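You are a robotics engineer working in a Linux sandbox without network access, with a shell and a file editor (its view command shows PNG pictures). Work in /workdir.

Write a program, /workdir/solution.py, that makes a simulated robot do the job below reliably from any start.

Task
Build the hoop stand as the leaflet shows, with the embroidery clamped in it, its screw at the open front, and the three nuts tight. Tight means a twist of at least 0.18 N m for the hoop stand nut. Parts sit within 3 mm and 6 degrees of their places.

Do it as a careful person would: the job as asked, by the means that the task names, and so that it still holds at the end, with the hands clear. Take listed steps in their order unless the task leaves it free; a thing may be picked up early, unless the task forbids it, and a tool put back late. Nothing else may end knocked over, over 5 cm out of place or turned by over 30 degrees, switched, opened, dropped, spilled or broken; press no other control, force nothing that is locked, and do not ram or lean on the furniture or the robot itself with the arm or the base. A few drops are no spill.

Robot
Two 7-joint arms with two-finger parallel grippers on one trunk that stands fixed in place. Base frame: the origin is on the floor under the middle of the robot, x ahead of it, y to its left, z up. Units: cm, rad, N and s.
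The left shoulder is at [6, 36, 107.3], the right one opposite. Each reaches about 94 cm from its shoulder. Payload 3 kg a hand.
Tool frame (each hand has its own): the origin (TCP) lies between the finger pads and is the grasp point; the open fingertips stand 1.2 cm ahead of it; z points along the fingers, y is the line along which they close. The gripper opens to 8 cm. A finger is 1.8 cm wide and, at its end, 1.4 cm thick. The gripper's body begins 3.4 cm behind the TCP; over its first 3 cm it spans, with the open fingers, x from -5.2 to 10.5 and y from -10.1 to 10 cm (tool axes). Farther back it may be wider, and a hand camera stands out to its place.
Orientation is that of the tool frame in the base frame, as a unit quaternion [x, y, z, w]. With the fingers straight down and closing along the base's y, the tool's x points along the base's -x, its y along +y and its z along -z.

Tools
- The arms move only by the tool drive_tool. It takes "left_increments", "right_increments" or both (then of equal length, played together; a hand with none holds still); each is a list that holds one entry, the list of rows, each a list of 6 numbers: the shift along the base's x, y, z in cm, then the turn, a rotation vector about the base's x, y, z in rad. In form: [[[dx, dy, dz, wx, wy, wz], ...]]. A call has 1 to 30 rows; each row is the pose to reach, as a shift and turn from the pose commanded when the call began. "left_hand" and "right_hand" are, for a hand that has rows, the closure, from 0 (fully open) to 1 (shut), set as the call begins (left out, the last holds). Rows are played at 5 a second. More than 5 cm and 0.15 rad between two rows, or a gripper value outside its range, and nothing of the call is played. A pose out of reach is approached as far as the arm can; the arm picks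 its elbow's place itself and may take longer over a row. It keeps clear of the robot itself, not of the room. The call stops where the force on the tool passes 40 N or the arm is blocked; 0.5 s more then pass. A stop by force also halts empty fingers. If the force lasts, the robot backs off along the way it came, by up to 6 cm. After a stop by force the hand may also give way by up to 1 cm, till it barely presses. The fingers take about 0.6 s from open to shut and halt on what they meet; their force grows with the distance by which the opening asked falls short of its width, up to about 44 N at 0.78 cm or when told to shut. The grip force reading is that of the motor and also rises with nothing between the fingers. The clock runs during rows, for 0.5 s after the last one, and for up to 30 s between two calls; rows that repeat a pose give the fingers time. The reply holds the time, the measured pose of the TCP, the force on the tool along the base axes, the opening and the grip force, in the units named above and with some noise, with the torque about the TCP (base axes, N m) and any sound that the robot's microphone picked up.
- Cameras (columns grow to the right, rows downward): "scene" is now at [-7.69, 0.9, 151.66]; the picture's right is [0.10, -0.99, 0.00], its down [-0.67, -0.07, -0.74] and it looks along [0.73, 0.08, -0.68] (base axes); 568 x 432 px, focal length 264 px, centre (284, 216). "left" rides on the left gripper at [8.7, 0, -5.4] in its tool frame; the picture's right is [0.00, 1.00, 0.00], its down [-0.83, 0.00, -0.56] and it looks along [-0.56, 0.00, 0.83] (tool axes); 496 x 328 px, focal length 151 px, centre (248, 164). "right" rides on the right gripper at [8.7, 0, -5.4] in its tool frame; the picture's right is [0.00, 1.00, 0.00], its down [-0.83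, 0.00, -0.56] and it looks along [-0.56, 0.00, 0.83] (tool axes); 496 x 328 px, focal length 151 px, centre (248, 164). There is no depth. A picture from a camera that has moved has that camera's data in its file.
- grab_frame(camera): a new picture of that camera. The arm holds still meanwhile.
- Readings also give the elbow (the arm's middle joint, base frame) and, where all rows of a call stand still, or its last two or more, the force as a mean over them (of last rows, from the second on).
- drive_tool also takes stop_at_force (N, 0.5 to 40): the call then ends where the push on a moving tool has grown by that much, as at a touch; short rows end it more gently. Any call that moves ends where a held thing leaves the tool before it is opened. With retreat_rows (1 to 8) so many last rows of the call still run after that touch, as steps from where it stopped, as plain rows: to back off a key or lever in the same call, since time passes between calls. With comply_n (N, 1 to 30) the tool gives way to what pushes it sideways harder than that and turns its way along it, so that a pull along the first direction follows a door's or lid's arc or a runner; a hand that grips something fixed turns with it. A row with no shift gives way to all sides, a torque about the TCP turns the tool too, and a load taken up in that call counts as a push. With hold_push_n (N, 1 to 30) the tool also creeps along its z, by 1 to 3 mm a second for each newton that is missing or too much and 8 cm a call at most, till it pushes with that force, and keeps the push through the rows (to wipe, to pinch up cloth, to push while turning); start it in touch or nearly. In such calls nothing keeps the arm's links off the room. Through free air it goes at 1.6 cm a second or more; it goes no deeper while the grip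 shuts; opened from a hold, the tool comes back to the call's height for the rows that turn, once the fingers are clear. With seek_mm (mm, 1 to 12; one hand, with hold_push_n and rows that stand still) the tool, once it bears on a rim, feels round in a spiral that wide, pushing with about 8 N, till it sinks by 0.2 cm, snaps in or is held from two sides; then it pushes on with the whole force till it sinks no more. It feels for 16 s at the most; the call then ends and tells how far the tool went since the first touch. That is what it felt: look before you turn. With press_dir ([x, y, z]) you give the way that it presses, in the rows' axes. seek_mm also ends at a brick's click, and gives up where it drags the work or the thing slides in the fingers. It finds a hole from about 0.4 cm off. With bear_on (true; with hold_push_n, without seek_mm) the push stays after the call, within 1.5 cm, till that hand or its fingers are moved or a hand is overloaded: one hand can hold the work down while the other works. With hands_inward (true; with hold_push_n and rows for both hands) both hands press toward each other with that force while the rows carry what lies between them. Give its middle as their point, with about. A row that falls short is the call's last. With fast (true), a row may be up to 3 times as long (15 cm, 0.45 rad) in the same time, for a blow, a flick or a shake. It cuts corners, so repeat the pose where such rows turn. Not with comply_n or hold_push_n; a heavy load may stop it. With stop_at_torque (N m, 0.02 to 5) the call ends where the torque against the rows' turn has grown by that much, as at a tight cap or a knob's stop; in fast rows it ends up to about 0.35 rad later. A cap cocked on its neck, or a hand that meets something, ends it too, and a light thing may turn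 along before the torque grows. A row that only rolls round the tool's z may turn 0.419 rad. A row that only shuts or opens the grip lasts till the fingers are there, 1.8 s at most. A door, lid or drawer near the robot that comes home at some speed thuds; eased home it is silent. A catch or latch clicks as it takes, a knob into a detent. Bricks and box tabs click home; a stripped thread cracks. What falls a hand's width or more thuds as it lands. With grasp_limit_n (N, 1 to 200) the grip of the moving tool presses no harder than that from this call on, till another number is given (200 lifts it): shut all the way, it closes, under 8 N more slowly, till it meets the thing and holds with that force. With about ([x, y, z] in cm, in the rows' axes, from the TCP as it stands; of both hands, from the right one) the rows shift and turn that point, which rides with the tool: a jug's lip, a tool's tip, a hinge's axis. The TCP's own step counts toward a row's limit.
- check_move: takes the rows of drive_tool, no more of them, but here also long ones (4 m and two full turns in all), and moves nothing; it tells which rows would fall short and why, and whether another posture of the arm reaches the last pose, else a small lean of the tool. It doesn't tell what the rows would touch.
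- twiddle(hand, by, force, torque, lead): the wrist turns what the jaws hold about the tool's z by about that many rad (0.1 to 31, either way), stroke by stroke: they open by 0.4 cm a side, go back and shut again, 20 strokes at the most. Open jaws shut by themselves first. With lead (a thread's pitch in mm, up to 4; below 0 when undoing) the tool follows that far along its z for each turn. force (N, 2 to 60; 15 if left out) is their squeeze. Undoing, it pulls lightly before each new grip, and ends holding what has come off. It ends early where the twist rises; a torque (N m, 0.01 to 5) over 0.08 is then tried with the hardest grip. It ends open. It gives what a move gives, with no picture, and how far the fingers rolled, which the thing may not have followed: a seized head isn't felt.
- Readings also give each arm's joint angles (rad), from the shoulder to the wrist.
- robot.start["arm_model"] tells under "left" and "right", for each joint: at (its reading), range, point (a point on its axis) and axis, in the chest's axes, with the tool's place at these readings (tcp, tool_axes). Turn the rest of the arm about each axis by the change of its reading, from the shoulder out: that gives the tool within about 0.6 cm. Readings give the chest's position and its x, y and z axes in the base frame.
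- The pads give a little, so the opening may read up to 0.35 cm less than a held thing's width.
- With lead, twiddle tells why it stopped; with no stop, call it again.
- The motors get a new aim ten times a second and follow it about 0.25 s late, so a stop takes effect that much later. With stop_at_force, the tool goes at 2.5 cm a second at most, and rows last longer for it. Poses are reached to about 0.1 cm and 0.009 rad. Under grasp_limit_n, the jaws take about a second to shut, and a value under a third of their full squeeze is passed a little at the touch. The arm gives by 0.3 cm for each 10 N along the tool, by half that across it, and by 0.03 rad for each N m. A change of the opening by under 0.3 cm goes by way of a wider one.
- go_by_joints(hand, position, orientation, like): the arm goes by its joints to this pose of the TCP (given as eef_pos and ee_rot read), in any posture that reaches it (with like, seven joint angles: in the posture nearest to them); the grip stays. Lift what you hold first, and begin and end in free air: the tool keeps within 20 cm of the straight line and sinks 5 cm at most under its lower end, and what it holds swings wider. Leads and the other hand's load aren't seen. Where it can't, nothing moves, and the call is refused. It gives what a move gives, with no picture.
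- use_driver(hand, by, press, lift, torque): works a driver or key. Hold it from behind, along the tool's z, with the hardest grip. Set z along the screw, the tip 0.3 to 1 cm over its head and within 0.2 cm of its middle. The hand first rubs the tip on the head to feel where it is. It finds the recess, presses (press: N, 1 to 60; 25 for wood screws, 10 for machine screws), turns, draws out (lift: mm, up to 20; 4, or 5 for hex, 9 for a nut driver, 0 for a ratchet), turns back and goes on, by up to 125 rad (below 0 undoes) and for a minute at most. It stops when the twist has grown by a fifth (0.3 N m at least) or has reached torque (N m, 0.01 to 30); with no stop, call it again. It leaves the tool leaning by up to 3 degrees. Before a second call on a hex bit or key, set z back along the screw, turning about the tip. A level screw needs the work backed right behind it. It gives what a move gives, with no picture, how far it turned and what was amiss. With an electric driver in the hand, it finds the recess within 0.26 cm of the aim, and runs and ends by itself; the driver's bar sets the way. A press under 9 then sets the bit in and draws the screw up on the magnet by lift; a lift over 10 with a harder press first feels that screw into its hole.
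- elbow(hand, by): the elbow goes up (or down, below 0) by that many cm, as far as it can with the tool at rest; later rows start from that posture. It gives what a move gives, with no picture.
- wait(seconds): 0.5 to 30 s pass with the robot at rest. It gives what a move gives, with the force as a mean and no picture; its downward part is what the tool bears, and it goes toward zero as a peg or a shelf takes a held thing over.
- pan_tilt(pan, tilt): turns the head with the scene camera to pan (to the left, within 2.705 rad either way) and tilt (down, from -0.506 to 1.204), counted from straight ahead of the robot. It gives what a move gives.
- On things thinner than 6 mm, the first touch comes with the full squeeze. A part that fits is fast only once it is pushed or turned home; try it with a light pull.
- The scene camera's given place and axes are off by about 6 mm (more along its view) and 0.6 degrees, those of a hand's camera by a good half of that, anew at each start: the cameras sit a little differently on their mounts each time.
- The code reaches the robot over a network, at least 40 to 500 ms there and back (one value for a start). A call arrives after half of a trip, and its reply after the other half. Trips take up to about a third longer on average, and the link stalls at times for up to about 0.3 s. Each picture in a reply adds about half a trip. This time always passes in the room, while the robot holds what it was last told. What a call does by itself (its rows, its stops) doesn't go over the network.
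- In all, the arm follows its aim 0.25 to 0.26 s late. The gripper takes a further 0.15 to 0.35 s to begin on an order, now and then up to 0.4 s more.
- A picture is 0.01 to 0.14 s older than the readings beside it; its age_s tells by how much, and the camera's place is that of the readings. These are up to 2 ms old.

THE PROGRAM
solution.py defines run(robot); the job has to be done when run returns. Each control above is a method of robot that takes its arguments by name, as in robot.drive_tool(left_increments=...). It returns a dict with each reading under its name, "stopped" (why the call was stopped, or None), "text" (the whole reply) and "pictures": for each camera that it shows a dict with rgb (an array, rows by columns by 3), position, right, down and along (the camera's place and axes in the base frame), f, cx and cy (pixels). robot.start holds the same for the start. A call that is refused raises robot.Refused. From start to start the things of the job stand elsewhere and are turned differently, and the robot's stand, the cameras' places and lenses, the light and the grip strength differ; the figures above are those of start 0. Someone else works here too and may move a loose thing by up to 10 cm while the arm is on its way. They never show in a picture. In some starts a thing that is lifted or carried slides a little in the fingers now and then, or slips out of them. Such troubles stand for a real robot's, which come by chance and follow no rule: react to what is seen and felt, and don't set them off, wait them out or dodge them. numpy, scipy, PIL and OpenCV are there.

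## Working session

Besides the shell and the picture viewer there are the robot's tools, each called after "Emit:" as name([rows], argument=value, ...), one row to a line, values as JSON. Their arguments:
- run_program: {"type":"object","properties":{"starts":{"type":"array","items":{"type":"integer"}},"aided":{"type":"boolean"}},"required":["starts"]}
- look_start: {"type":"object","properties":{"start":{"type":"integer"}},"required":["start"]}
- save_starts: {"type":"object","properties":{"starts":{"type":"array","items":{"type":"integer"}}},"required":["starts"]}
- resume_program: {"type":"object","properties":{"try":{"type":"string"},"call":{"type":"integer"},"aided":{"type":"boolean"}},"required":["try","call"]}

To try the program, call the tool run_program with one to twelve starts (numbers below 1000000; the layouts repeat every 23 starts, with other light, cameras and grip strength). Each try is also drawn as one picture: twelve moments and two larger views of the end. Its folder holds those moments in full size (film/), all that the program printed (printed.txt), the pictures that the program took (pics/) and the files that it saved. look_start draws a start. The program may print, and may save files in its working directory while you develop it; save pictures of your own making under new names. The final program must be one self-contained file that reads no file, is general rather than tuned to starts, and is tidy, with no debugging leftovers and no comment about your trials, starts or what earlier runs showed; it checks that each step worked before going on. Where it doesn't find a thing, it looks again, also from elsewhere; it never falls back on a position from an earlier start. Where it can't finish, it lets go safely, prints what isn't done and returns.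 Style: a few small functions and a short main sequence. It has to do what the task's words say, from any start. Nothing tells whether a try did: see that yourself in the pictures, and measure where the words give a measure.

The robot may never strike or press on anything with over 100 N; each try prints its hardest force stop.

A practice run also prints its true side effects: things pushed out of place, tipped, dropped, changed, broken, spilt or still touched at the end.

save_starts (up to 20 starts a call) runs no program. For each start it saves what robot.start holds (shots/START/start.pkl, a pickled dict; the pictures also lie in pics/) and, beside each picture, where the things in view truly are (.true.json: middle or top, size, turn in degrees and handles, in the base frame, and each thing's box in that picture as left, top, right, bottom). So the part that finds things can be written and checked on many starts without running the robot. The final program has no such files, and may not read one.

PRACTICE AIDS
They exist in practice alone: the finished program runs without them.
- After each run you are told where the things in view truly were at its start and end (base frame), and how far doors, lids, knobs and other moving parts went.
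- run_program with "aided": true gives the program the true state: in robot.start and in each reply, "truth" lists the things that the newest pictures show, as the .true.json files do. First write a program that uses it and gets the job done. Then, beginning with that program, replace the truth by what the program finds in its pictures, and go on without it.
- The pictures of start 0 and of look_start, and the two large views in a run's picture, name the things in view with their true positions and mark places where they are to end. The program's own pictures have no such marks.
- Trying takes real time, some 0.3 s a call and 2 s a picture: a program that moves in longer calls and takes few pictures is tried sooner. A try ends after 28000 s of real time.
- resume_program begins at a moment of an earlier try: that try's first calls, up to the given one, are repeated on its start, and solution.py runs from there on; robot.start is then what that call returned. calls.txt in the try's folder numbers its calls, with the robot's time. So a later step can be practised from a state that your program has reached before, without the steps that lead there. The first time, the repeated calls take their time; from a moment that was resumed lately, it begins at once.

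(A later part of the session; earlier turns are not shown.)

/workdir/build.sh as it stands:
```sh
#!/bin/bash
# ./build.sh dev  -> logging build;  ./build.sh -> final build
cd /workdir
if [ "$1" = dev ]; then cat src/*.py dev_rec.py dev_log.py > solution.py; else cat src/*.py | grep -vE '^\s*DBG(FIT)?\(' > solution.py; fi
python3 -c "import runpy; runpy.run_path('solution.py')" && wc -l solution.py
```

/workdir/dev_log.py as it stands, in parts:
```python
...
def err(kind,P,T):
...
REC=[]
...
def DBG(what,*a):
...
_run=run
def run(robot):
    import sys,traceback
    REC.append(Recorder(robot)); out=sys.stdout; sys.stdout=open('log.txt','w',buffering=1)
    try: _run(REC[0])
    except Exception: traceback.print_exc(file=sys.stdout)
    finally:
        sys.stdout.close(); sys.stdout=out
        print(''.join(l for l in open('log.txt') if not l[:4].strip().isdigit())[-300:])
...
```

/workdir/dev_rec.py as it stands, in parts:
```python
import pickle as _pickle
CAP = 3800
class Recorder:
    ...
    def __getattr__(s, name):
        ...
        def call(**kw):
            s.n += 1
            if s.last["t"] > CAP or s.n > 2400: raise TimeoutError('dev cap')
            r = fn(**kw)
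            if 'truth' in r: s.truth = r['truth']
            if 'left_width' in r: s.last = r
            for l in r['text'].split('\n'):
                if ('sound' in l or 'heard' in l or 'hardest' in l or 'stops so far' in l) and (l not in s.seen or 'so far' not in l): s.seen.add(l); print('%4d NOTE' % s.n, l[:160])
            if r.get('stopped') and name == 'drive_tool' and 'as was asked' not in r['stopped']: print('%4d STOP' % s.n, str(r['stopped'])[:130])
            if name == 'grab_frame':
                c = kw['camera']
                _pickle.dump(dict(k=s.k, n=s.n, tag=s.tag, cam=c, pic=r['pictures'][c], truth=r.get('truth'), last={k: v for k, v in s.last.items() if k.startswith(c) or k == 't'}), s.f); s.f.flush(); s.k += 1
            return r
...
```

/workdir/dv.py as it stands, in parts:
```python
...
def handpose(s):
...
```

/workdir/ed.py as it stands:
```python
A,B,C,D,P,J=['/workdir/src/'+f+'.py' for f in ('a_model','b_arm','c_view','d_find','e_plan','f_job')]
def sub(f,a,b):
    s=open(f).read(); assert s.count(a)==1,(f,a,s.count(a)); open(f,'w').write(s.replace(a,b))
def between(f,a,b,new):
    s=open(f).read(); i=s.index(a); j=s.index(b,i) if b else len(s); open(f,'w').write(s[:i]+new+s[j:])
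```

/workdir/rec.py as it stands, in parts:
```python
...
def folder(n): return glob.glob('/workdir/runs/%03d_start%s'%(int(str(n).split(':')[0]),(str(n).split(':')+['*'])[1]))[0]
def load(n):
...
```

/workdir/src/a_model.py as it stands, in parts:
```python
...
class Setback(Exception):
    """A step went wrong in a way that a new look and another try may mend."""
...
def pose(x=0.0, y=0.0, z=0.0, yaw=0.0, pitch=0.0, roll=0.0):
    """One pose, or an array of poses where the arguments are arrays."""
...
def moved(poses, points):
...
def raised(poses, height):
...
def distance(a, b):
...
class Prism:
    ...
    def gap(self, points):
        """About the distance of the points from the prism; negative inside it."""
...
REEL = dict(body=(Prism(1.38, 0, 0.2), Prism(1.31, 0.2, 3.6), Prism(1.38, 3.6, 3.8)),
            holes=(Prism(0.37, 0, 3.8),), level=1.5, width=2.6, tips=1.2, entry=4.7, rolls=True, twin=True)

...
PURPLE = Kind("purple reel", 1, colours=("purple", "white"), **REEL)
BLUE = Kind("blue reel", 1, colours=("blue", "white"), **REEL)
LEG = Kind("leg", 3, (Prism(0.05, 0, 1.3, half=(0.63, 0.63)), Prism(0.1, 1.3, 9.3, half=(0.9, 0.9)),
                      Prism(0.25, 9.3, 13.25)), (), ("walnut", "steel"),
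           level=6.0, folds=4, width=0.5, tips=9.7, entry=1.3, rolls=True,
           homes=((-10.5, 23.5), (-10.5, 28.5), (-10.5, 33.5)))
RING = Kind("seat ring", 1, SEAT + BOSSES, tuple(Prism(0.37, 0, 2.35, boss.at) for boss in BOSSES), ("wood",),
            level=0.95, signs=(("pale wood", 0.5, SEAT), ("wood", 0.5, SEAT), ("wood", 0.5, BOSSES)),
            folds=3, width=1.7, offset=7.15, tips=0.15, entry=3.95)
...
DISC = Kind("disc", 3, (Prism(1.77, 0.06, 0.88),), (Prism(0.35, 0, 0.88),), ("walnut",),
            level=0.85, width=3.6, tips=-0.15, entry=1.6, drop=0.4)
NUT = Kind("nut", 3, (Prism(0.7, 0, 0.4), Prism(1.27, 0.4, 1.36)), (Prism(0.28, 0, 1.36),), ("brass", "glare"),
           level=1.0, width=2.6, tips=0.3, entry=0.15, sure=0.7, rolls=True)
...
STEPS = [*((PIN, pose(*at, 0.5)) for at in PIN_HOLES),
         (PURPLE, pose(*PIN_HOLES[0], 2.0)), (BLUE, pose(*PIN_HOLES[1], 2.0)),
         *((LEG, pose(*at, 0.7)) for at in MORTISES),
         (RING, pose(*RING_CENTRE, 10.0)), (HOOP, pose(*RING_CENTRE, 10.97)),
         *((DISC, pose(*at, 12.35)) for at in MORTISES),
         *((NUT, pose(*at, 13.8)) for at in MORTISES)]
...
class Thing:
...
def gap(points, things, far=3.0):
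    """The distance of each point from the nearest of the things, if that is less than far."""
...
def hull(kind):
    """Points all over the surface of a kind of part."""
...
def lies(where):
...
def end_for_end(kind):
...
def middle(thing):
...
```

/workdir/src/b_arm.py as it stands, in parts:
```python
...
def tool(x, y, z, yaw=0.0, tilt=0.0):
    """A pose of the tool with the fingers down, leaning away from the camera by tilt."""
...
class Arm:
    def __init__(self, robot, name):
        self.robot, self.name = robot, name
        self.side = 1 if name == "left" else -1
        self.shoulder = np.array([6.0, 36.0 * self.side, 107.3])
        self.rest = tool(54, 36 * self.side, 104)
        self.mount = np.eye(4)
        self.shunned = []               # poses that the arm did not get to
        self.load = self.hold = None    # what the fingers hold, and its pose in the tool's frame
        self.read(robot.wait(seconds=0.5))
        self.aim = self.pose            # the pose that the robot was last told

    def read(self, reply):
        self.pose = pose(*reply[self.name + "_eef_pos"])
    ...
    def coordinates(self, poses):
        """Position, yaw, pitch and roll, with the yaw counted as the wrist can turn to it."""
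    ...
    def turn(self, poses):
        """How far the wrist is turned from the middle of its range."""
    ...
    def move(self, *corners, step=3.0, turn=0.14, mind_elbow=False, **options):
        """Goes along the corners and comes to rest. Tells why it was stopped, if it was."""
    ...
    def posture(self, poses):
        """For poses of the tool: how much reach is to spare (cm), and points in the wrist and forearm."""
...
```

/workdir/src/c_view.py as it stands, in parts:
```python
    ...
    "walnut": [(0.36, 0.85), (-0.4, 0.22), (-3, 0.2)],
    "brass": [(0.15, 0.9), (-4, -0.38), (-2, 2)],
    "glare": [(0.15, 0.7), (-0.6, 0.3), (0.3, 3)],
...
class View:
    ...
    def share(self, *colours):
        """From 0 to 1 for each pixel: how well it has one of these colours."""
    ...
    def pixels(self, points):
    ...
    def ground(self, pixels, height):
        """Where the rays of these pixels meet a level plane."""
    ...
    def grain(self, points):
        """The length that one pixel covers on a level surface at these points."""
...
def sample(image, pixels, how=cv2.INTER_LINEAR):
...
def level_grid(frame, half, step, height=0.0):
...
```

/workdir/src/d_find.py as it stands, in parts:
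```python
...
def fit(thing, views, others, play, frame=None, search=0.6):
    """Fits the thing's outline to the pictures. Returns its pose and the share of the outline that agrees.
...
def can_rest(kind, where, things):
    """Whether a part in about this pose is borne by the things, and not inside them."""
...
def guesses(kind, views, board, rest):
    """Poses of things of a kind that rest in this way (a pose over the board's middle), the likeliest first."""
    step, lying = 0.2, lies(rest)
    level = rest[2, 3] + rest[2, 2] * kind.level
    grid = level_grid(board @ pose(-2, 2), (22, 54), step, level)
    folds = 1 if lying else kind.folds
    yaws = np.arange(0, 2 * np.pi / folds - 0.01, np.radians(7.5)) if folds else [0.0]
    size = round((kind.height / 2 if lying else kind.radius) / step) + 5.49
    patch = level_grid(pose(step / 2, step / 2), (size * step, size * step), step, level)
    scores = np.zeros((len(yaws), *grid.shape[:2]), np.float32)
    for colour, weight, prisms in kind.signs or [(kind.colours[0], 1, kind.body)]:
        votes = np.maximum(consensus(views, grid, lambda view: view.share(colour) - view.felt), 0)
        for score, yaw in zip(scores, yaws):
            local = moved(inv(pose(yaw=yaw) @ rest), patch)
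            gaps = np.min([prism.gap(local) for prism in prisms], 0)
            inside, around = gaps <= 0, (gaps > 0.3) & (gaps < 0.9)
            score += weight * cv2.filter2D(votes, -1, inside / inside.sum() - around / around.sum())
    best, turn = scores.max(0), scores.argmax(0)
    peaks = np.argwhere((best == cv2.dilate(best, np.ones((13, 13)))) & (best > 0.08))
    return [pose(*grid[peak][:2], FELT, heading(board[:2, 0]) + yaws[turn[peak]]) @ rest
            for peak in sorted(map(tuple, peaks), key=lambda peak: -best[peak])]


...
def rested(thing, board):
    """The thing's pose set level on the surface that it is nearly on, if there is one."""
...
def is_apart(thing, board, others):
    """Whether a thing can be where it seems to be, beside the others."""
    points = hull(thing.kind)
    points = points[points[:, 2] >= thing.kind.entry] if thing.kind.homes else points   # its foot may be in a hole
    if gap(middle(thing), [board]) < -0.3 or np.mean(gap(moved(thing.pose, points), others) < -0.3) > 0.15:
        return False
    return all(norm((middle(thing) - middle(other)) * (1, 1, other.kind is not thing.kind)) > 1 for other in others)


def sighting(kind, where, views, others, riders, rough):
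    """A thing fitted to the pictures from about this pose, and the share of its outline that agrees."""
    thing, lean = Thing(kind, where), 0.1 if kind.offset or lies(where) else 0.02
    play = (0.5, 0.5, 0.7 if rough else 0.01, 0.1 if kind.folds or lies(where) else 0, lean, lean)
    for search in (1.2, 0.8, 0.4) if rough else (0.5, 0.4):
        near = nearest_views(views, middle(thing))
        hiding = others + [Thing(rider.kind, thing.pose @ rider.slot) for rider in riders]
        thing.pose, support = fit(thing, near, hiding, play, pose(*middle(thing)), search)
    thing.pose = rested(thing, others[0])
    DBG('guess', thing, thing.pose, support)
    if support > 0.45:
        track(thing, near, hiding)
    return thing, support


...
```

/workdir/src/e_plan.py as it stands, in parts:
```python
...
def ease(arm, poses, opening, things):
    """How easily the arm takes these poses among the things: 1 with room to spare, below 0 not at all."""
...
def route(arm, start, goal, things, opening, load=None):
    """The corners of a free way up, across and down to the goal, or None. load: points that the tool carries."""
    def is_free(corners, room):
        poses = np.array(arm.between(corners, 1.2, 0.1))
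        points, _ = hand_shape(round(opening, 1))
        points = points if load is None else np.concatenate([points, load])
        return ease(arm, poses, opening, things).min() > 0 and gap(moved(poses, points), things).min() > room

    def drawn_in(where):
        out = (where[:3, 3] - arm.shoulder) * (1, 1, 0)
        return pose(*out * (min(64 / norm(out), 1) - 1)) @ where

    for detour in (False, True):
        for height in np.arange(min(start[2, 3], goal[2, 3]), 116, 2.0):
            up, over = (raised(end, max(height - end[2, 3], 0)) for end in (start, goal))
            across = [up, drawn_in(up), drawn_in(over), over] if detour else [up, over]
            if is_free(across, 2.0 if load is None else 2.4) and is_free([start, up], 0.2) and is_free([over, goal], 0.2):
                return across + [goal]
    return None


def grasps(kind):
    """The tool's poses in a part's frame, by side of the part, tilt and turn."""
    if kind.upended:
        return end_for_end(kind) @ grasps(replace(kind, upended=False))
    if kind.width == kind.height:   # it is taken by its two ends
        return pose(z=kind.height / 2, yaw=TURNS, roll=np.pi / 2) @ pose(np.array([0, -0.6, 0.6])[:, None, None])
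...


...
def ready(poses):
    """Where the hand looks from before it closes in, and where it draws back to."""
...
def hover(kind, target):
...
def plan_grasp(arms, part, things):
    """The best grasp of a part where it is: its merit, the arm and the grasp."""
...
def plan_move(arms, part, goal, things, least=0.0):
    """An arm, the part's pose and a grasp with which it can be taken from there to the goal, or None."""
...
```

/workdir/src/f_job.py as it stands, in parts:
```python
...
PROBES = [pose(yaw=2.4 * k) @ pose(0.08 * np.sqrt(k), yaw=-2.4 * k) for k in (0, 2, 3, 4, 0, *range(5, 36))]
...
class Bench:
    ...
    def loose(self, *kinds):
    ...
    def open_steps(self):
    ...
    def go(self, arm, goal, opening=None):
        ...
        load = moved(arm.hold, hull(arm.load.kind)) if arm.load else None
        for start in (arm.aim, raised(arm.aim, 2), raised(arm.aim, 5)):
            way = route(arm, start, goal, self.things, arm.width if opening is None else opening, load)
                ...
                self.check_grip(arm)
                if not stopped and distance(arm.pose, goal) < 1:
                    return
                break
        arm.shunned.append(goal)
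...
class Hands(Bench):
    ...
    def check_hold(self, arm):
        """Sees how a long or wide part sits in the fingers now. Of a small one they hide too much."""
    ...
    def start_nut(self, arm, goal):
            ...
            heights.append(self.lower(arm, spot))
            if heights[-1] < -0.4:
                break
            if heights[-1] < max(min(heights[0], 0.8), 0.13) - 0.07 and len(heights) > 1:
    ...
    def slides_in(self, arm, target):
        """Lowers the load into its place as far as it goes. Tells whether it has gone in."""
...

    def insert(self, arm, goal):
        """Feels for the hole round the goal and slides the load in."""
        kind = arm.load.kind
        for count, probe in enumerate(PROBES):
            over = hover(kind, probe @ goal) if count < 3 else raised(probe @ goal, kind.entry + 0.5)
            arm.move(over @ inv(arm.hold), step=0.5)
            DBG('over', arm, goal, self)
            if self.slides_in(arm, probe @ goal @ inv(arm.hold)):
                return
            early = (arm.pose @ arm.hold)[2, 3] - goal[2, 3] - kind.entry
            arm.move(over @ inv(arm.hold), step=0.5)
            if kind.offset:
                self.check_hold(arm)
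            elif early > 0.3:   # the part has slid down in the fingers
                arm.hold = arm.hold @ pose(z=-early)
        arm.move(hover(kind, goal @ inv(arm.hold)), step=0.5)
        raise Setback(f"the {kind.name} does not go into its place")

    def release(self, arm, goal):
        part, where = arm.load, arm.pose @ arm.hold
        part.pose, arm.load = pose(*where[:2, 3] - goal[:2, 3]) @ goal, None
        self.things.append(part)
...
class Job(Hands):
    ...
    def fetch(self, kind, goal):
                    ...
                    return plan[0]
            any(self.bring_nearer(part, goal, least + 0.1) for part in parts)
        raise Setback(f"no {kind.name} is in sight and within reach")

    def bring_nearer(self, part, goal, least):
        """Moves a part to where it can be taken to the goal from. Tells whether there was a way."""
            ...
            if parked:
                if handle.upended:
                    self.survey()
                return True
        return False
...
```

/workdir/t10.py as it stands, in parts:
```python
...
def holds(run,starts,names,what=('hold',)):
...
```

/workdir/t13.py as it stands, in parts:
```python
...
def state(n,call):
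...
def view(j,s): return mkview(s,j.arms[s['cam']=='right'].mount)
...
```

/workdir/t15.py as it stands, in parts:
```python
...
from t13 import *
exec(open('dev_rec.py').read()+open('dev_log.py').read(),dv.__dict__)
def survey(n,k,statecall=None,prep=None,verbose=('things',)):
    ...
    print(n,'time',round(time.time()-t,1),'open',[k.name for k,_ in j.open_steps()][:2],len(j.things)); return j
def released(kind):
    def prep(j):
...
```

```bash
cd /workdir; ./lg.sh 33 233 | grep -A22 "DROP leg .70" | cut -c1-170; ./lg.sh 33 231 | grep -v "track base" | grep -A22 "DROP nut .71" | cut -c1-150; grep "guess nut" runs/033_start231/log.txt | awk '$0~/sup 0.[6-9]/' | tail -12 | cut -c1-130
```

```text
 530 1213s p144 DROP leg [70.43 6.92 91.12 -.3 -.3  . ]
Looking again: a part has slipped out of the fingers
 573 1292s p158 things 17 b
 573 1292s p158 step leg [-6.47 7.62 .70] -----------
 573 1292s p158 plan right [58.97 20.10 76.60 -1.07 -.22 0] [71.37 -29.50 76.60 1.27 -.22 0] .97
 573 1292s p158 plan right [58.97 20.10 76.60 -1.07 -.22 0] [72.41 -20.30 76.60 -.04 -.22 0] 1.00
 573 1292s p158 plan right [72.18 -20.29 76.60 3.10 .52 0] [71.59 2.46 86.78 1.53 -1.05 0] 1.18
Looking again: the right hand did not get through
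 620 1413s p172 things 17 b
 620 1413s p172 step leg [-6.47 7.62 .70] -----------
 620 1413s p172 plan right [58.97 20.10 76.60 2.07 .22 0] [72.41 -20.30 76.60 3.10 .22 0] .94
 620 1413s p172 plan right [72.18 -20.29 76.60 3.10 .52 0] [71.59 2.48 86.78 1.53 -1.05 0] 1.18
Looking again: the right hand did not get through
 666 1516s p186 things 17 b
 666 1516s p186 step leg [-6.47 7.62 .70] -----------
 666 1516s p186 plan right [70.50 7.62 86.11 .46 -.30 0] [71.61 3.03 86.81 .48 -.30 0] 1.90
 670 1544s p187 track leg [70.47 7.71 75.00] moved .10 sup .78 err(-.03 .01 .03 y-1 t0)
 674 1552s p187 held gripped leg w .48 err(-.07 -.03 .04 y-2 t0) elbow [ 30. -20. 122.] settle 
 676 1556s p188 held lifted leg w .48 err(-.12 -.02 -.01 y-2 t0) elbow [ 27. -21. 127.] settle 
 678 1558s p189 track base [77.75 -4.77 75.00] moved .08 sup .95 err(-.05 .03 0 y-0 t0)
 679 1558s p190 hold leg sup .90 -> .86 shift [-.01 .05 -.03] rot [-.23 -.30 .05] old err(-.06 -.03 -.04 y-1 t0) new err(-.07 .05 -.01 y-1 t0)
 680 1561s p190 over leg [.04 .04 3.94] f [ .1 .5 -.2] w .48 TRUE-rel(.10 .16 3.97 y1 t-0) 
 682 1568s p190 down leg [0 -.06 -.01] f [-.3 .2 -.3] w .48 TRUE-rel(0 .06 -.02 y1 t-0) 
 529 1225s p148 DROP nut [71.96 -.64 93.01 .51 -.  . ]
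Looking again: a part has slipped out of the fingers
 573 1315s p162 things 17 b
 573 1315s p162 step nut [-6.47 7.62 13.80] -----------
 573 1315s p162 plan left [73.41 -6.21 87.78 0 -.60 0] [61.18 -12.28 76.49 -2.10 .75 0] .91
 573 1315s p162 plan left [73.41 -6.21 87.78 0 -.60 0] [60.69 -12.42 76.49 -3.15 .75 0] .88
 573 1315s p162 plan left [73.41 -6.21 87.73 -3.14 .90 0] [75.21 11.40 76.48 -1.05 -.45 0] .70
 573 1315s p162 plan left [73.41 -6.21 87.78 0 -.60 0] [75.94 11.54 76.49 1.31 .75 0] .90
 573 1315s p162 plan left [73.41 -6.21 87.78 0 -.60 0] [61.69 -19.42 76.49 -3.15 .75 0] .88
 573 1315s p162 plan left [73.41 -6.21 87.78 0 -.60 0] [74.18 25.72 76.49 -2.10 .75 0] .89
 573 1315s p162 plan left [75.18 27.44 76.87 1.04 .52 0] [71.36 .05 90.48 .52 -1.05 0] 1.70
 578 1349s p163 track nut [73.56 -6.23 87.44] moved .14 sup .76 err(.16 -.03 -.04 y0 t0)
 582 1357s p163 held gripped nut w 2.44 err(.02 .01 -.06 y0 t0) elbow [ 31. 21. 123.] settle 
 584 1361s p164 held lifted nut w 2.44 err(-.01 .03 .01 y0 t-1) elbow [ 28. 22. 127.] settle 
 592 1379s p165 down nut [.08 .02 .11] f [ .2 .4 -.2] w 2.46 TRUE-rel(.17 .04 .13 y-0 t0) 
 638 1471s p179 things 17 b
 638 1471s p179 plan left [75.44 26.85 76.60 1.05 .54 .02] [74.84 26.87 76.81 1.04 .07 0] 1.45
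 638 1471s p179 plan left [75.18 27.44 76.87 1.04 .52 0] [71.36 .05 90.48 .52 -1.05 0] 1.70
 644 1500s p180 gone nut [1.00 .11 15.38]
 644 1500s p180 track nut [74.80 25.75 76.57] moved .13 sup .49 lying err(.11 .17 -.03 y0 t27)
 648 1508s p180 held gripped nut w 2.48 err(.23 .25 -.02 y0 t27) elbow [ 38. 36. 115.] settle 
 650 1512s p181 held lifted nut w 2.48 err(.18 .30 -.05 y0 t27) elbow [ 37. 36. 117.] settle 
 654 1521s p182 down nut [.04 .06 .14] f [.4 .2 . ] w 2.48 TRUE-rel(-.01 -.18 -.07 y-0 t-27) 
 573  1315s p162 guess nut [67.69 -23.51 76.27] moved 0.00 sup 0.62 lying err(-0.07 -0.05 -0.03 y0 t0)
 573  1315s p162 guess nut [67.72 -23.52 76.27] moved 0.00 sup 0.60 lying err(-0.04 -0.06 -0.03 y0 t0)
 638  1471s p179 guess nut [67.63 -23.49 76.27] moved 0.00 sup 0.65 lying err(-0.13 -0.02 -0.03 y0 t0)
 638  1471s p179 guess nut [74.86 25.86 76.57] moved 0.00 sup 0.63 lying err(0.17 0.28 -0.03 y0 t27)
 638  1471s p179 guess nut [74.69 25.42 76.27] moved 0.00 sup 0.67 lying err(0.01 -0.08 -0.03 y0 t0)
 638  1471s p179 guess nut [67.69 -23.52 76.27] moved 0.00 sup 0.60 lying err(-0.08 -0.05 -0.03 y0 t0)
 638  1471s p179 guess nut [75.53 26.96 76.27] moved 0.00 sup 0.70 lying err(0.21 0.26 -0.03 y0 t-0)
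 638  1471s p179 guess nut [67.69 -23.53 76.27] moved 0.00 sup 0.61 lying err(-0.07 -0.06 -0.03 y0 t0)
 700  1613s p197 guess nut [67.74 -23.50 76.27] moved 0.00 sup 0.66 lying err(-0.03 -0.03 -0.03 y0 t0)
 700  1613s p197 guess nut [74.02 25.36 75.00] moved 0.00 sup 0.91  err(0.02 -0.04 -0.02 y0 t0)
 700  1613s p197 guess nut [67.74 -23.50 76.27] moved 0.00 sup 0.65 lying err(-0.02 -0.04 -0.03 y0 t0)
 700  1613s p197 guess nut [67.75 -23.50 76.27] moved 0.00 sup 0.65 lying err(-0.02 -0.04 -0.03 y0 t0)
```

```bash
cd /workdir; export OMP_NUM_THREADS=1; ./lg.sh 33 244 135 163 | grep -E "leg" | cut -c1-175; cat > t25.py <<'E'
from t10 import *
dv.DBG=lambda *a:0
ims=[]
for n,d,v,H,th,oth,T in holds(33,[244,230,231,233,234,236,237,239,240,242,248],['leg']):
    hold=d['hold']; frame=H@pose(pitch=np.arctan2(-hold[0,2],-hold[2,2])); o=''
    u=fit(th,[v],oth,(.03,.03,.03,.002,.002,.002),H,.1)[1]
    for yp in (.003,.08):
        P=th.pose
        for search in (.9,.35): P,sup=fit(Thing(LEG,P),[v],oth,(.02,.02,.3,yp,.08,.003),frame,search)
        e=err(LEG,P,T); o+=' | %.2f y%.0f t%.0f xy%.2f'%(sup,e[3],e[4],norm(e[:2]))
    e=err(LEG,th.pose,T); print(n,d['k'],'%.2f y%.0f t%.0f xy%.2f'%(u,e[3],e[4],norm(e[:2])),o)
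E
python3 t25.py | sed 's/0\././g' | paste - -
```

```text
 142  361s p34 step leg [6.73 0 .70] -----------
 145  369s p35 track leg [70.46 15.95 74.99] moved .06 sup .88 err(-.04 -.05 .02 y-0 t0)
 149  376s p35 held gripped leg w .5 err(.04 .03 0 y-0 t0) elbow [ 30. -17. 119.] settle 
 151  380s p36 held lifted leg w .46 err(0 -.01 2.31 y-3 t-1) elbow [ 27. -19. 125.] settle 
 155  386s p38 hold leg sup .53 -> .88 shift [1.33 .02 1.97] rot [-.10 -.26 .02] old err(-.01 -.01 2.28 y-3 t-1) new err(.02 .03 -.09 y-3 t-1)
 156  390s p38 over leg [.04 .15 3.86] f [-.3 .7 .2] w .45 TRUE-rel(-.03 .02 3.88 y8 t-0) 
 158  395s p38 down leg [-.01 .03 1.25] f [-.9 .7 .2] w .45 TRUE-rel(-.13 -.08 1.27 y10 t1) 
 160  399s p38 over leg [.01 -.11 3.89] f [-.2 -.4 .2] w .45 TRUE-rel(-.13 -.28 3.97 y10 t1) 
 162  405s p38 down leg [.13 .02 1.27] f [ .5 -1.1 -.5] w .45 TRUE-rel(-.04 -.07 1.27 y10 t1) 
33:244 38 .60 y-3 t-1 xy.01  | .63 y-3 t0 xy.08 | .56 y8 t4 xy.44	33:244 39 .41 y-15 t-14 xy1.52  | .65 y-16 t-5 xy.45 | .63 y-15 t-5 xy.42
33:244 57 .47 y1 t-10 xy.26  | .66 y1 t-6 xy.59 | .75 y4 t-6 xy.63	33:244 76 .80 y0 t0 xy.08  | .81 y0 t0 xy.04 | .82 y1 t0 xy.04
33:244 81 .87 y-1 t0 xy.02  | .87 y-1 t1 xy.08 | .87 y-2 t1 xy.07	33:230 29 .85 y0 t0 xy.01  | .85 y0 t1 xy.06 | .83 y2 t1 xy.06
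33:230 34 .86 y-0 t0 xy.08  | .89 y-0 t0 xy.12 | .87 y-1 t0 xy.12	33:230 39 .91 y-1 t0 xy.06  | .85 y-1 t1 xy.12 | .86 y-1 t1 xy.12
33:231 29 .88 y-0 t0 xy.02  | .88 y-0 t0 xy.03 | .88 y2 t0 xy.03	33:231 34 .90 y-0 t0 xy.04  | .90 y-0 t0 xy.02 | .90 y1 t0 xy.02
33:231 39 .86 y-0 t0 xy.09  | .84 y-0 t0 xy.12 | .84 y0 t0 xy.12	33:233 141 .82 y-0 t0 xy.06  | .92 y-0 t0 xy.01 | .91 y-2 t0 xy.02
33:233 190 .90 y-1 t0 xy.07  | .86 y-1 t0 xy.09 | .91 y1 t0 xy.09	33:234 44 .77 y0 t0 xy.07  | .78 y0 t0 xy.09 | .78 y1 t0 xy.09
33:234 49 .88 y0 t0 xy.04  | .87 y0 t0 xy.09 | .88 y-1 t0 xy.09	33:234 54 .88 y-1 t0 xy.05  | .91 y-1 t2 xy.13 | .91 y-4 t2 xy.14
33:236 29 .84 y1 t0 xy.03  | .86 y1 t1 xy.10 | .85 y-2 t1 xy.10	33:236 34 .90 y1 t0 xy.06  | .91 y1 t1 xy.11 | .90 y-1 t1 xy.10
33:236 39 .90 y-0 t0 xy.05  | .89 y-0 t1 xy.12 | .88 y-1 t1 xy.11	33:237 19 .89 y0 t0 xy.05  | .89 y0 t0 xy.01 | .90 y1 t0 xy.01
33:237 24 .91 y1 t0 xy.06  | .90 y1 t0 xy.10 | .90 y2 t0 xy.09	33:237 29 .85 y0 t0 xy.05  | .86 y0 t0 xy.08 | .84 y-2 t0 xy.08
33:239 29 .84 y-1 t0 xy.06  | .84 y-1 t1 xy.03 | .84 y1 t1 xy.03	33:239 34 .94 y0 t0 xy.07  | .91 y-0 t0 xy.10 | .95 y-3 t0 xy.08
33:239 39 .87 y-0 t0 xy.02  | .85 y-0 t0 xy.04 | .83 y-2 t0 xy.05	33:240 29 .79 y-0 t0 xy.06  | .87 y-0 t1 xy.16 | .88 y1 t1 xy.16
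33:240 34 .82 y1 t0 xy.05  | .85 y1 t1 xy.09 | .83 y-0 t1 xy.08	33:240 39 .83 y-2 t0 xy.01  | .84 y-2 t1 xy.09 | .84 y-4 t1 xy.09
33:242 121 .87 y1 t0 xy.11  | .84 y1 t1 xy.12 | .85 y-6 t1 xy.12	33:242 142 .89 y-1 t0 xy.07  | .88 y-1 t0 xy.12 | .89 y-4 t0 xy.10
33:242 150 .81 y0 t0 xy.05  | .91 y0 t1 xy.12 | .91 y3 t1 xy.12	33:248 26 .85 y2 t0 xy.03  | .87 y2 t1 xy.10 | .87 y-1 t1 xy.09
33:248 31 .62 y2 t0 xy.02  | .67 y2 t0 xy.01 | .66 y3 t0 xy.02	33:248 36 .92 y-0 t0 xy.09  | .93 y-0 t1 xy.05 | .93 y1 t1 xy.05
```

```bash
cd /workdir; export OMP_NUM_THREADS=1; cat > t26.py <<'E'
from t13 import *
S=load('33:237'); j=state('33:237',400); a=j.arms[0]; H=handpose(S[105]); print(a.coordinates(H),a.posture(H)[0],a.turn(H),[ease(a,raised(H,h)[None],w,j.things) for h in (0,2,5) for w in (4.4,8)], a.coordinates(handpose(S[104])))
S=load('33:233'); j=state('33:233',573); a=j.arms[1]
for k in (158,159,166): print(S[k]['n'],S[k]['cam'],j.arms[S[k]['cam']=='right'].coordinates(handpose(S[k])))
print(a.posture(ready(tool(58.97,20.1,76.6,-1.07,.22)))[0])
E
python3 t26.py; sed -n 573,582p runs/033_start233/calls.txt | tr '\n' ' '; grep -E "^ 57[3-9]|^ 58[0-2]" runs/033_start233/log.txt | grep -E "elbow|STOP|NOTE" | cut -c1-150; ./lg.sh 33 231 654 720 | grep -v "track base" | cut -c1-140 | head -30; grep "guess disc" runs/033_start230/log.txt | awk '$0~/sup 0.[4-9]/' | tail -5 | cut -c1-120;  python3 rec.py 33:230 116,117,123,124 1.2 2
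```

```text
[75.93  29.77  82.14  -1.971 -0.603  0.002] 4.929745246815116 -1.095406210879803 [array([-0.064]), array([-0.064]), array([-0.166]), array([-0.166]), array([-0.318]), array([-0.318])] [74.88  27.66  79.37  -1.97  -0.604 -0.001]
573 right [ 66.18  -31.57   94.78    2.601   0.202   0.009]
582 left [63.87  29.98  94.69   0.277  0.204  0.002]
604 right [ 64.    -36.12   95.12    0.27    0.203  -0.003]
0.6978919074570422
573 1291.7 s grab_frame 574 1324.6 s drive_tool 575 1326.8 s drive_tool 576 1329.2 s drive_tool 577 1331.4 s drive_tool 578 1332.7 s drive_tool 579 1336.4 s drive_tool 580 1339.8 s drive_tool 581 1343.0 s drive_tool 582 1343.1 s grab_frame  654 1521s p182 down nut [.04 .06 .14] f [.4 .2 . ] w 2.48 TRUE-rel(-.01 -.18 -.07 y-0 t-27) 
 656 1526s p182 plan left [75.22 27.50 76.87 1.04 .52 0] [71.36 .05 90.48 .52 -1.05 0] 1.70
 658 1530s p183 gone nut [1.00 .29 15.63]
Looking again: the nut has gone from where it was
 700 1613s p197 things 17 b
 700 1613s p197 step nut [-6.47 7.62 13.80] -----------
 700 1613s p197 plan left [74.01 25.35 76.50 -.26 0 0] [71.84 .36 90.30 -.53 0 0] 1.99
 705 1637s p198 track nut [74.00 25.40 75.00] moved .05 sup .87 err(0 0 -.02 y0 t0)
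 709 1645s p198 held gripped nut w 2.47 err(.03 .02 -.03 y0 t0) elbow [ 35. 31. 122.] settle 
 711 1649s p199 held lifted nut w 2.47 err(.04 .02 -.01 y0 t0) elbow [ 33. 32. 125.] settle 
 717 1662s p201 down nut [.07 -.06 .14] f [-.8 .5 .7] w 2.47 TRUE-rel(.05 -.01 .22 y-0 t-0) 
 720 1667s p201 down nut [-.07 -.07 .01] f [ .6 .7 -.2] w 2.47 TRUE-rel(-.03 -.02 .02 y-0 t-0) 
 579  1332s p167 guess disc [83.75 3.50 86.57] moved 0.00 sup 0.62  err(-0.04 -0.01 -0.79 y0 t1)
 625  1434s p181 guess disc [69.82 12.78 75.60] moved 0.00 sup 0.68  err(-13.98 9.28 -11.76 y0 t0)
 625  1434s p181 guess disc [69.59 4.29 75.00] moved 0.00 sup 0.64  err(-0.91 8.39 -12.36 y0 t0)
 625  1434s p181 guess disc [70.63 -3.98 87.12] moved 0.00 sup 0.68  err(0.14 0.13 -0.24 y0 t2)
 625  1434s p181 guess disc [83.70 3.47 86.61] moved 0.00 sup 0.60  err(-0.10 -0.03 -0.75 y0 t1)
```

View /workdir/pics/a.png

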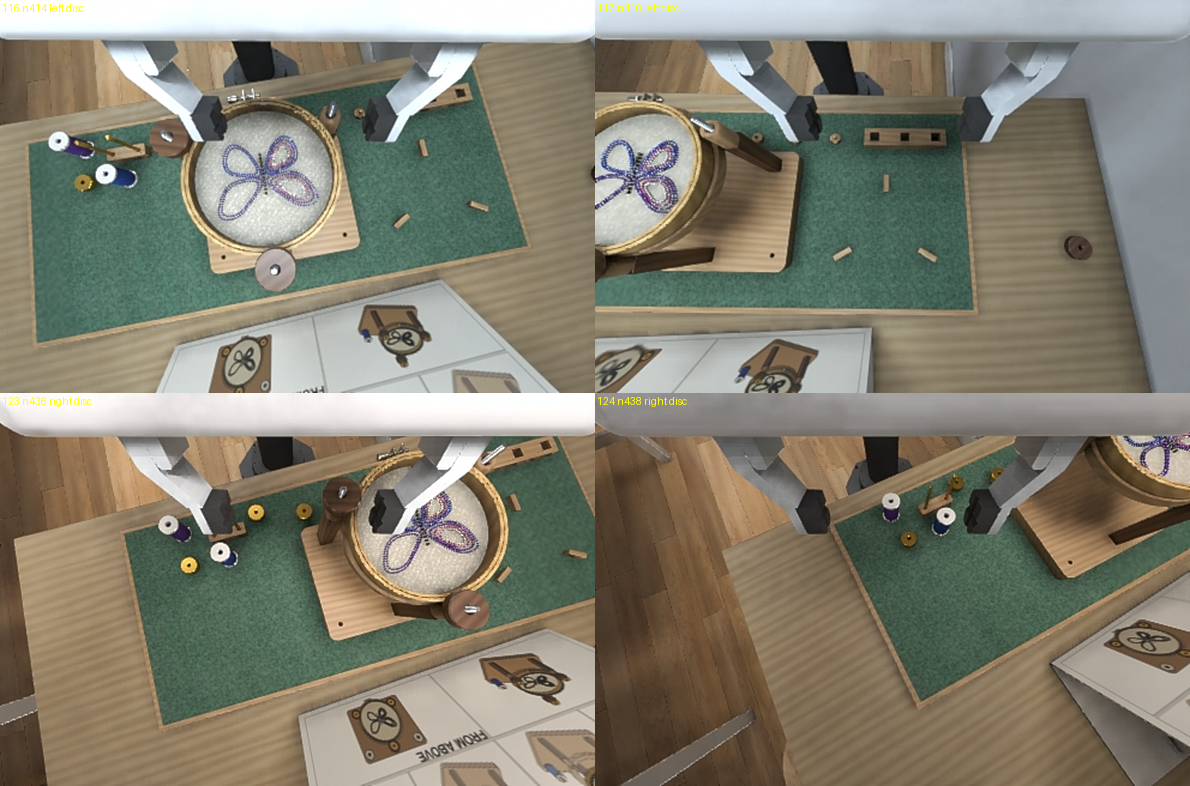

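```bash
cd /workdir; export OMP_NUM_THREADS=1; cp -r src old/src33; cat > e.py <<'E'
from ed import *
# routes fail fast
between(P,"            across = [up, drawn_in","def grasps(",'''            if not (is_free([start, up], 0.2) and is_free([over, goal], 0.2)):
                break
            across = [up, drawn_in(up), drawn_in(over), over] if detour else [up, over]
            if is_free(across, 2.0 if load is None else 2.4):
                return across + [goal]
    return None


''')
sub(P,"grasps(replace(kind, upended=False))","grasps(replace(kind, upended=False))[:, :, ::-1]")
# way back
sub(B,'''        self.aim = self.pose            # the pose that the robot was last told
''','''        self.aim = self.pose            # the pose that the robot was last told
        self.came_by = self.pose        # where its last way through free air ended
''')
sub(J,"raised(arm.aim, 2), raised(arm.aim, 5)):","raised(arm.aim, 2), raised(arm.aim, 5), arm.came_by):")
sub(J,"            if way:\n                stopped","            if way and distance(start, arm.aim) < 7:\n                stopped")
sub(J,'''distance(arm.pose, goal) < 1:
''','''distance(arm.pose, goal) < 1:
                    arm.came_by = goal
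''')
# things inside others
sub(D,'''    if gap(middle(thing), [board]) < -0.3 or np.mean(gap(moved(thing.pose, points), others) < -0.3) > 0.15:
        return False''','''    gaps = gap(moved(thing.pose, points), others)
    if gap(middle(thing), [board]) < -0.3 or np.mean(gaps < -0.3) > 0.15 or np.mean(gaps < -0.55) > 0.08:
        return False''')
sub(A,"entry=4.7, rolls=True","entry=4.7, sure=0.7, rolls=True")
# phantoms that cannot be reached lose credit
sub(J,'''            any(self.bring_nearer(part, goal, least + 0.1) for part in parts)
''','''            any(self.bring_nearer(part, goal, least + 0.1) for part in parts)
        self.tried += self.loose(kind)
''')
# nut
sub(D,"0.1 if kind.offset or lies(where) else 0.02","0.1 if kind.offset or lies(where) and kind is not NUT else 0.02")
sub(J,'''                if handle.upended:
''','''                if handle.upended:
                    part.pose = rested(part, others[0])
''')
sub(J,'''            if heights[-1] < -0.4:
''','''            if heights[-1] < -0.4:  # it slides down the stud only upside down
                arm.load.pose, arm.hold = [arm.load.pose, arm.hold] @ end_for_end(NUT)
''')
between(J,"    def insert(self","    def release",'''    def insert(self, arm, goal):
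        """Feels for the hole round the goal and slides the load in."""
        kind, spots = arm.load.kind, [probe @ goal for probe in PROBES]
        if kind is LEG:     # it may have turned in the fingers
            spots[3:] = [spot @ pose(yaw=turn) for spot in spots[4:13] for turn in (0.15, -0.15, 0)]
        for count, spot in enumerate(spots):
            over = hover(kind, spot) if count < 3 else raised(spot, kind.entry + 0.5)
            arm.move(over @ inv(arm.hold), step=0.5)
            DBG('over', arm, goal, self)
            if self.slides_in(arm, spot @ inv(arm.hold)):
                return
            early = (arm.pose @ arm.hold)[2, 3] - goal[2, 3] - kind.entry
            arm.move(over @ inv(arm.hold), step=0.5)
            if early > 0.3 and not kind.offset:     # the part has slid down in the fingers
                arm.hold = arm.hold @ pose(z=-early)
            if kind.offset or kind is LEG and count % 3 == 2:
                self.check_hold(arm)
        arm.move(hover(kind, goal @ inv(arm.hold)), step=0.5)
        raise Setback(f"the {kind.name} does not go into its place")

''')
s=open('dev_log.py').read()
s=s.replace("    try: _run(REC[0])\n","    import signal\n    def late(*a): raise TimeoutError('real time cap')\n    try: signal.signal(signal.SIGALRM,late); signal.alarm(78*60)\n    except Exception as e: print('no alarm',e)\n    try: _run(REC[0])\n")
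open('dev_log.py','w').write(s)
s=open('dev_rec.py').read()
s=s.replace("CAP = 3800","CAP = 4500; import time as _time; _T0 = _time.time()").replace("s.n > 2400","s.n > 2800 or _time.time() - _T0 > 78 * 60")
open('dev_rec.py','w').write(s)
E
python3 e.py
cat > t27.py <<'E'
from t15 import *
def prep(kind,at,tries=[]):
    def f(j):
        for p in j.loose(kind): j.things.remove(p)
        j.fallen.append(Thing(kind,pose(*at,85))); j.tried+=tries
    return f
def show(j,kind): print('    ',[(middle(t).round(1),t.pose[2,2].round(1)) for t in j.loose(kind)],flush=True); return j.loose(kind)
if sys.argv[1]=='a':
    T=[]
    for k in (125,139,153,167):
        j=survey('33:230',k,None,prep(DISC,(69,10),T),verbose=()); T+=show(j,DISC); t=time.time()
        print(bool(plan_move(j.arms,T[-1],j.base.pose@[s for q,s in j.open_steps() if q is DISC][0],j.things)),time.time()-t)
else:
    j=survey('33:243',77,None,prep(PURPLE,(79,6)),verbose=()); p=show(j,PURPLE)[0]; print(bool(plan_move(j.arms,p,j.base.pose@STEPS[2][1],j.things)))
    S=load('33:237'); j=state('33:237',400); a=j.arms[0]; print(bool(route(a,handpose(S[104]),a.rest,j.things,8)),distance(handpose(S[104]),handpose(S[105])))
    for n,k,kind in (('29:37',102,RING),('29:25',132,RING)): show(survey(n,k,prep=released(kind),verbose=()),kind)
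    for n in ('33:242','33:239','32:127'):
        def fresh(j): j.things=j.things[:2]
        j=survey(n,15,0,fresh,verbose=()); show(j,BLUE); show(j,PURPLE)
E
(timeout 150 python3 t27.py a > /tmp/a.txt 2>&1 & timeout 150 python3 t27.py b > /tmp/b.txt 2>&1; wait); cat /tmp/a.txt /tmp/b.txt; grep "guess disc" runs/033_start230/log.txt | awk '$7>45' | head -5 | cut -c1-100
```

```text
33:230 time 5.8 open ['pin', 'pin'] 16
     []
Traceback (most recent call last):
  File "/workdir/t27.py", line 12, in <module>
    print(bool(plan_move(j.arms,T[-1],j.base.pose@[s for q,s in j.open_steps() if q is DISC][0],j.things)),time.time()-t)
                                ~^^^^
IndexError: list index out of range
33:243 time 11.2 open ['purple reel', 'blue reel'] 17
     [(array([78.8,  6.3, 78.9]), np.float64(1.0))]
True
True 3.6369630187836663
29:37 time 6.3 open ['seat ring', 'hoop'] 17
     [(array([ 79.6, -13.1,  88.6]), np.float64(1.0))]
29:25 time 6.7 open ['seat ring', 'hoop'] 17
     [(array([76.7, -1.4, 85.4]), np.float64(1.0))]
33:242 time 11.1 open ['pin', 'pin'] 17
     [(array([ 77.1, -30. ,  75.4]), np.float64(0.0))]
     [(array([ 64.8, -18.5,  76.9]), np.float64(1.0))]
33:239 time 12.6 open ['pin', 'pin'] 17
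     [(array([ 70.2, -45.4,  75.9]), np.float64(1.0))]
     [(array([ 57.8, -28.2,  75.9]), np.float64(1.0))]
32:127 time 11.0 open ['pin', 'pin'] 17
     [(array([ 77. , -29.9,  75.4]), np.float64(0.0))]
     [(array([ 64.7, -18.5,  76.9]), np.float64(1.0))]
```

```bash
cd /workdir; export OMP_NUM_THREADS=1; cat > t28.py <<'E'
from t15 import *
dv.STEPS[:]=STEPS[4:]
S=load('33:230'); j=state('33:230',S[125]['n']); v=view(j,S[117]); B=j.things[0].pose
p=v.ground(np.array([[496-(1078-595)/1.2,328-246/1.2]]),74.8)[0]; print(p,moved(inv(B),p[None]))
print([l[:20] for l in open(folder('33:230')+'/log.txt') if ' things ' in l])
for s in S[112:126]:
    v=view(j,s); px=v.pixels(p+np.array([[1,0,0],[-1,0,0],[0,1,0],[0,-1,0],[3,0,0],[-3,0,0]]))[None]
    if sample(v.open,px).mean()>.5: print(s['k'],sample(v.share('walnut'),px).round(1),v.grain(p).round(2))
V=[view(j,s) for s in S[112:126]]
dv.DBG=lambda *a:0
known=[t for t in j.things if not(t.kind is DISC and t.slot is None)]
for z in (.4,-.6): print([w[:2,3].round() for w in guesses(DISC,V,B,pose(z=z)) if can_rest(DISC,w,known)][:14])
t,s=sighting(DISC,pose(*p[:2],74.4),V,known,(),True); print(t.pose[:3,3],s,plan_grasp(j.arms,t,known)[0])
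E
python3 t28.py
```

```text
[81.81 57.51 74.8 ] [[ 6.31 54.81 -0.2 ]]
['  48    95s p15 thin', ' 264   630s p71 thin', ' 349   820s p97 thin', ' 394   921s p111 thi', ' 440  1023s p125 thi', ' 486  1126s p139 thi', ' 532  1227s p153 thi', ' 579  1332s p167 thi', ' 625  1434s p181 thi']
112 [[1.  1.  1.  1.  0.9 0.8]] 0.48
113 [[1.  1.  1.  1.  0.9 0.8]] 0.78
117 [[1.  1.  1.  1.  1.  0.9]] 0.37
122 [[1.  1.  1.  1.  0.7 0.7]] 2.18
125 [[1.  0.  0.1 0.9 0.1 0. ]] 2.1
[array([ 65., -20.]), array([58., 37.]), array([58., 32.]), array([ 58., -33.]), array([58., 24.]), array([ 65., -17.]), array([68., 42.]), array([ 58., -31.]), array([ 70., -37.]), array([ 64., -37.]), array([ 67., -37.]), array([61., 42.]), array([ 93., -13.]), array([ 89., -37.])]
[array([58., 32.]), array([67., 42.]), array([ 95., -14.]), array([58., 37.]), array([ 71., -37.]), array([ 63., -37.]), array([ 67., -37.]), array([ 58., -33.]), array([61., 42.]), array([ 89., -37.]), array([58., 24.]), array([54., -1.]), array([ 78., -37.]), array([ 58., -31.])]
[82.22 57.84 74.  ] 0.7978306942842567 0.7357716454446188
```

```bash
cd /workdir; export OMP_NUM_THREADS=1; cat > e.py <<'E'
from ed import *
sub(C,'''    "brass":''','''    "dark walnut": [(0.36, 0.85), (-0.4, 0.22), (-3, -0.35)],
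    "brass":''')
sub(D,"level_grid(board @ pose(-2, 2), (22, 54), step, level)","level_grid(board @ pose(-2, 3), (22, 57), step, level)")
sub(D,'''        votes = np.maximum(''','''        if colour == "walnut" and moved(rest, hull(kind))[:, 2].min() < -0.3:
            colour = "dark walnut"  # the table has the same hue
        votes = np.maximum(''')
E
python3 e.py; python3 t28.py | tail -3 | cut -c1-200 &
timeout 200 python3 t8.py 14 | grep -E "Not done|tight|sim|Error|Traceback|File|Setback" | cut -c1-120 | tail; wait; ./build.sh dev
```

```text
[array([ 65., -20.]), array([58., 37.]), array([58., 32.]), array([ 58., -33.]), array([58., 24.]), array([ 65., -17.]), array([68., 42.]), array([ 58., -31.]), array([ 70., -37.]), array([ 64., -37.]
[array([82., 57.]), array([53., 40.]), array([54.,  9.]), array([54., 18.]), array([54., -6.]), array([54.,  1.]), array([53., 33.]), array([54., 24.]), array([54., -3.])]
[82.22 57.84 74.  ] 0.7978306942842567 0.7357716454446188
The hoop stand is built and its nuts are tight.
14 sim 784.8999999999996 1619.900000000005 calls 782 cpu 59.74045944213867
1662 solution.py
```

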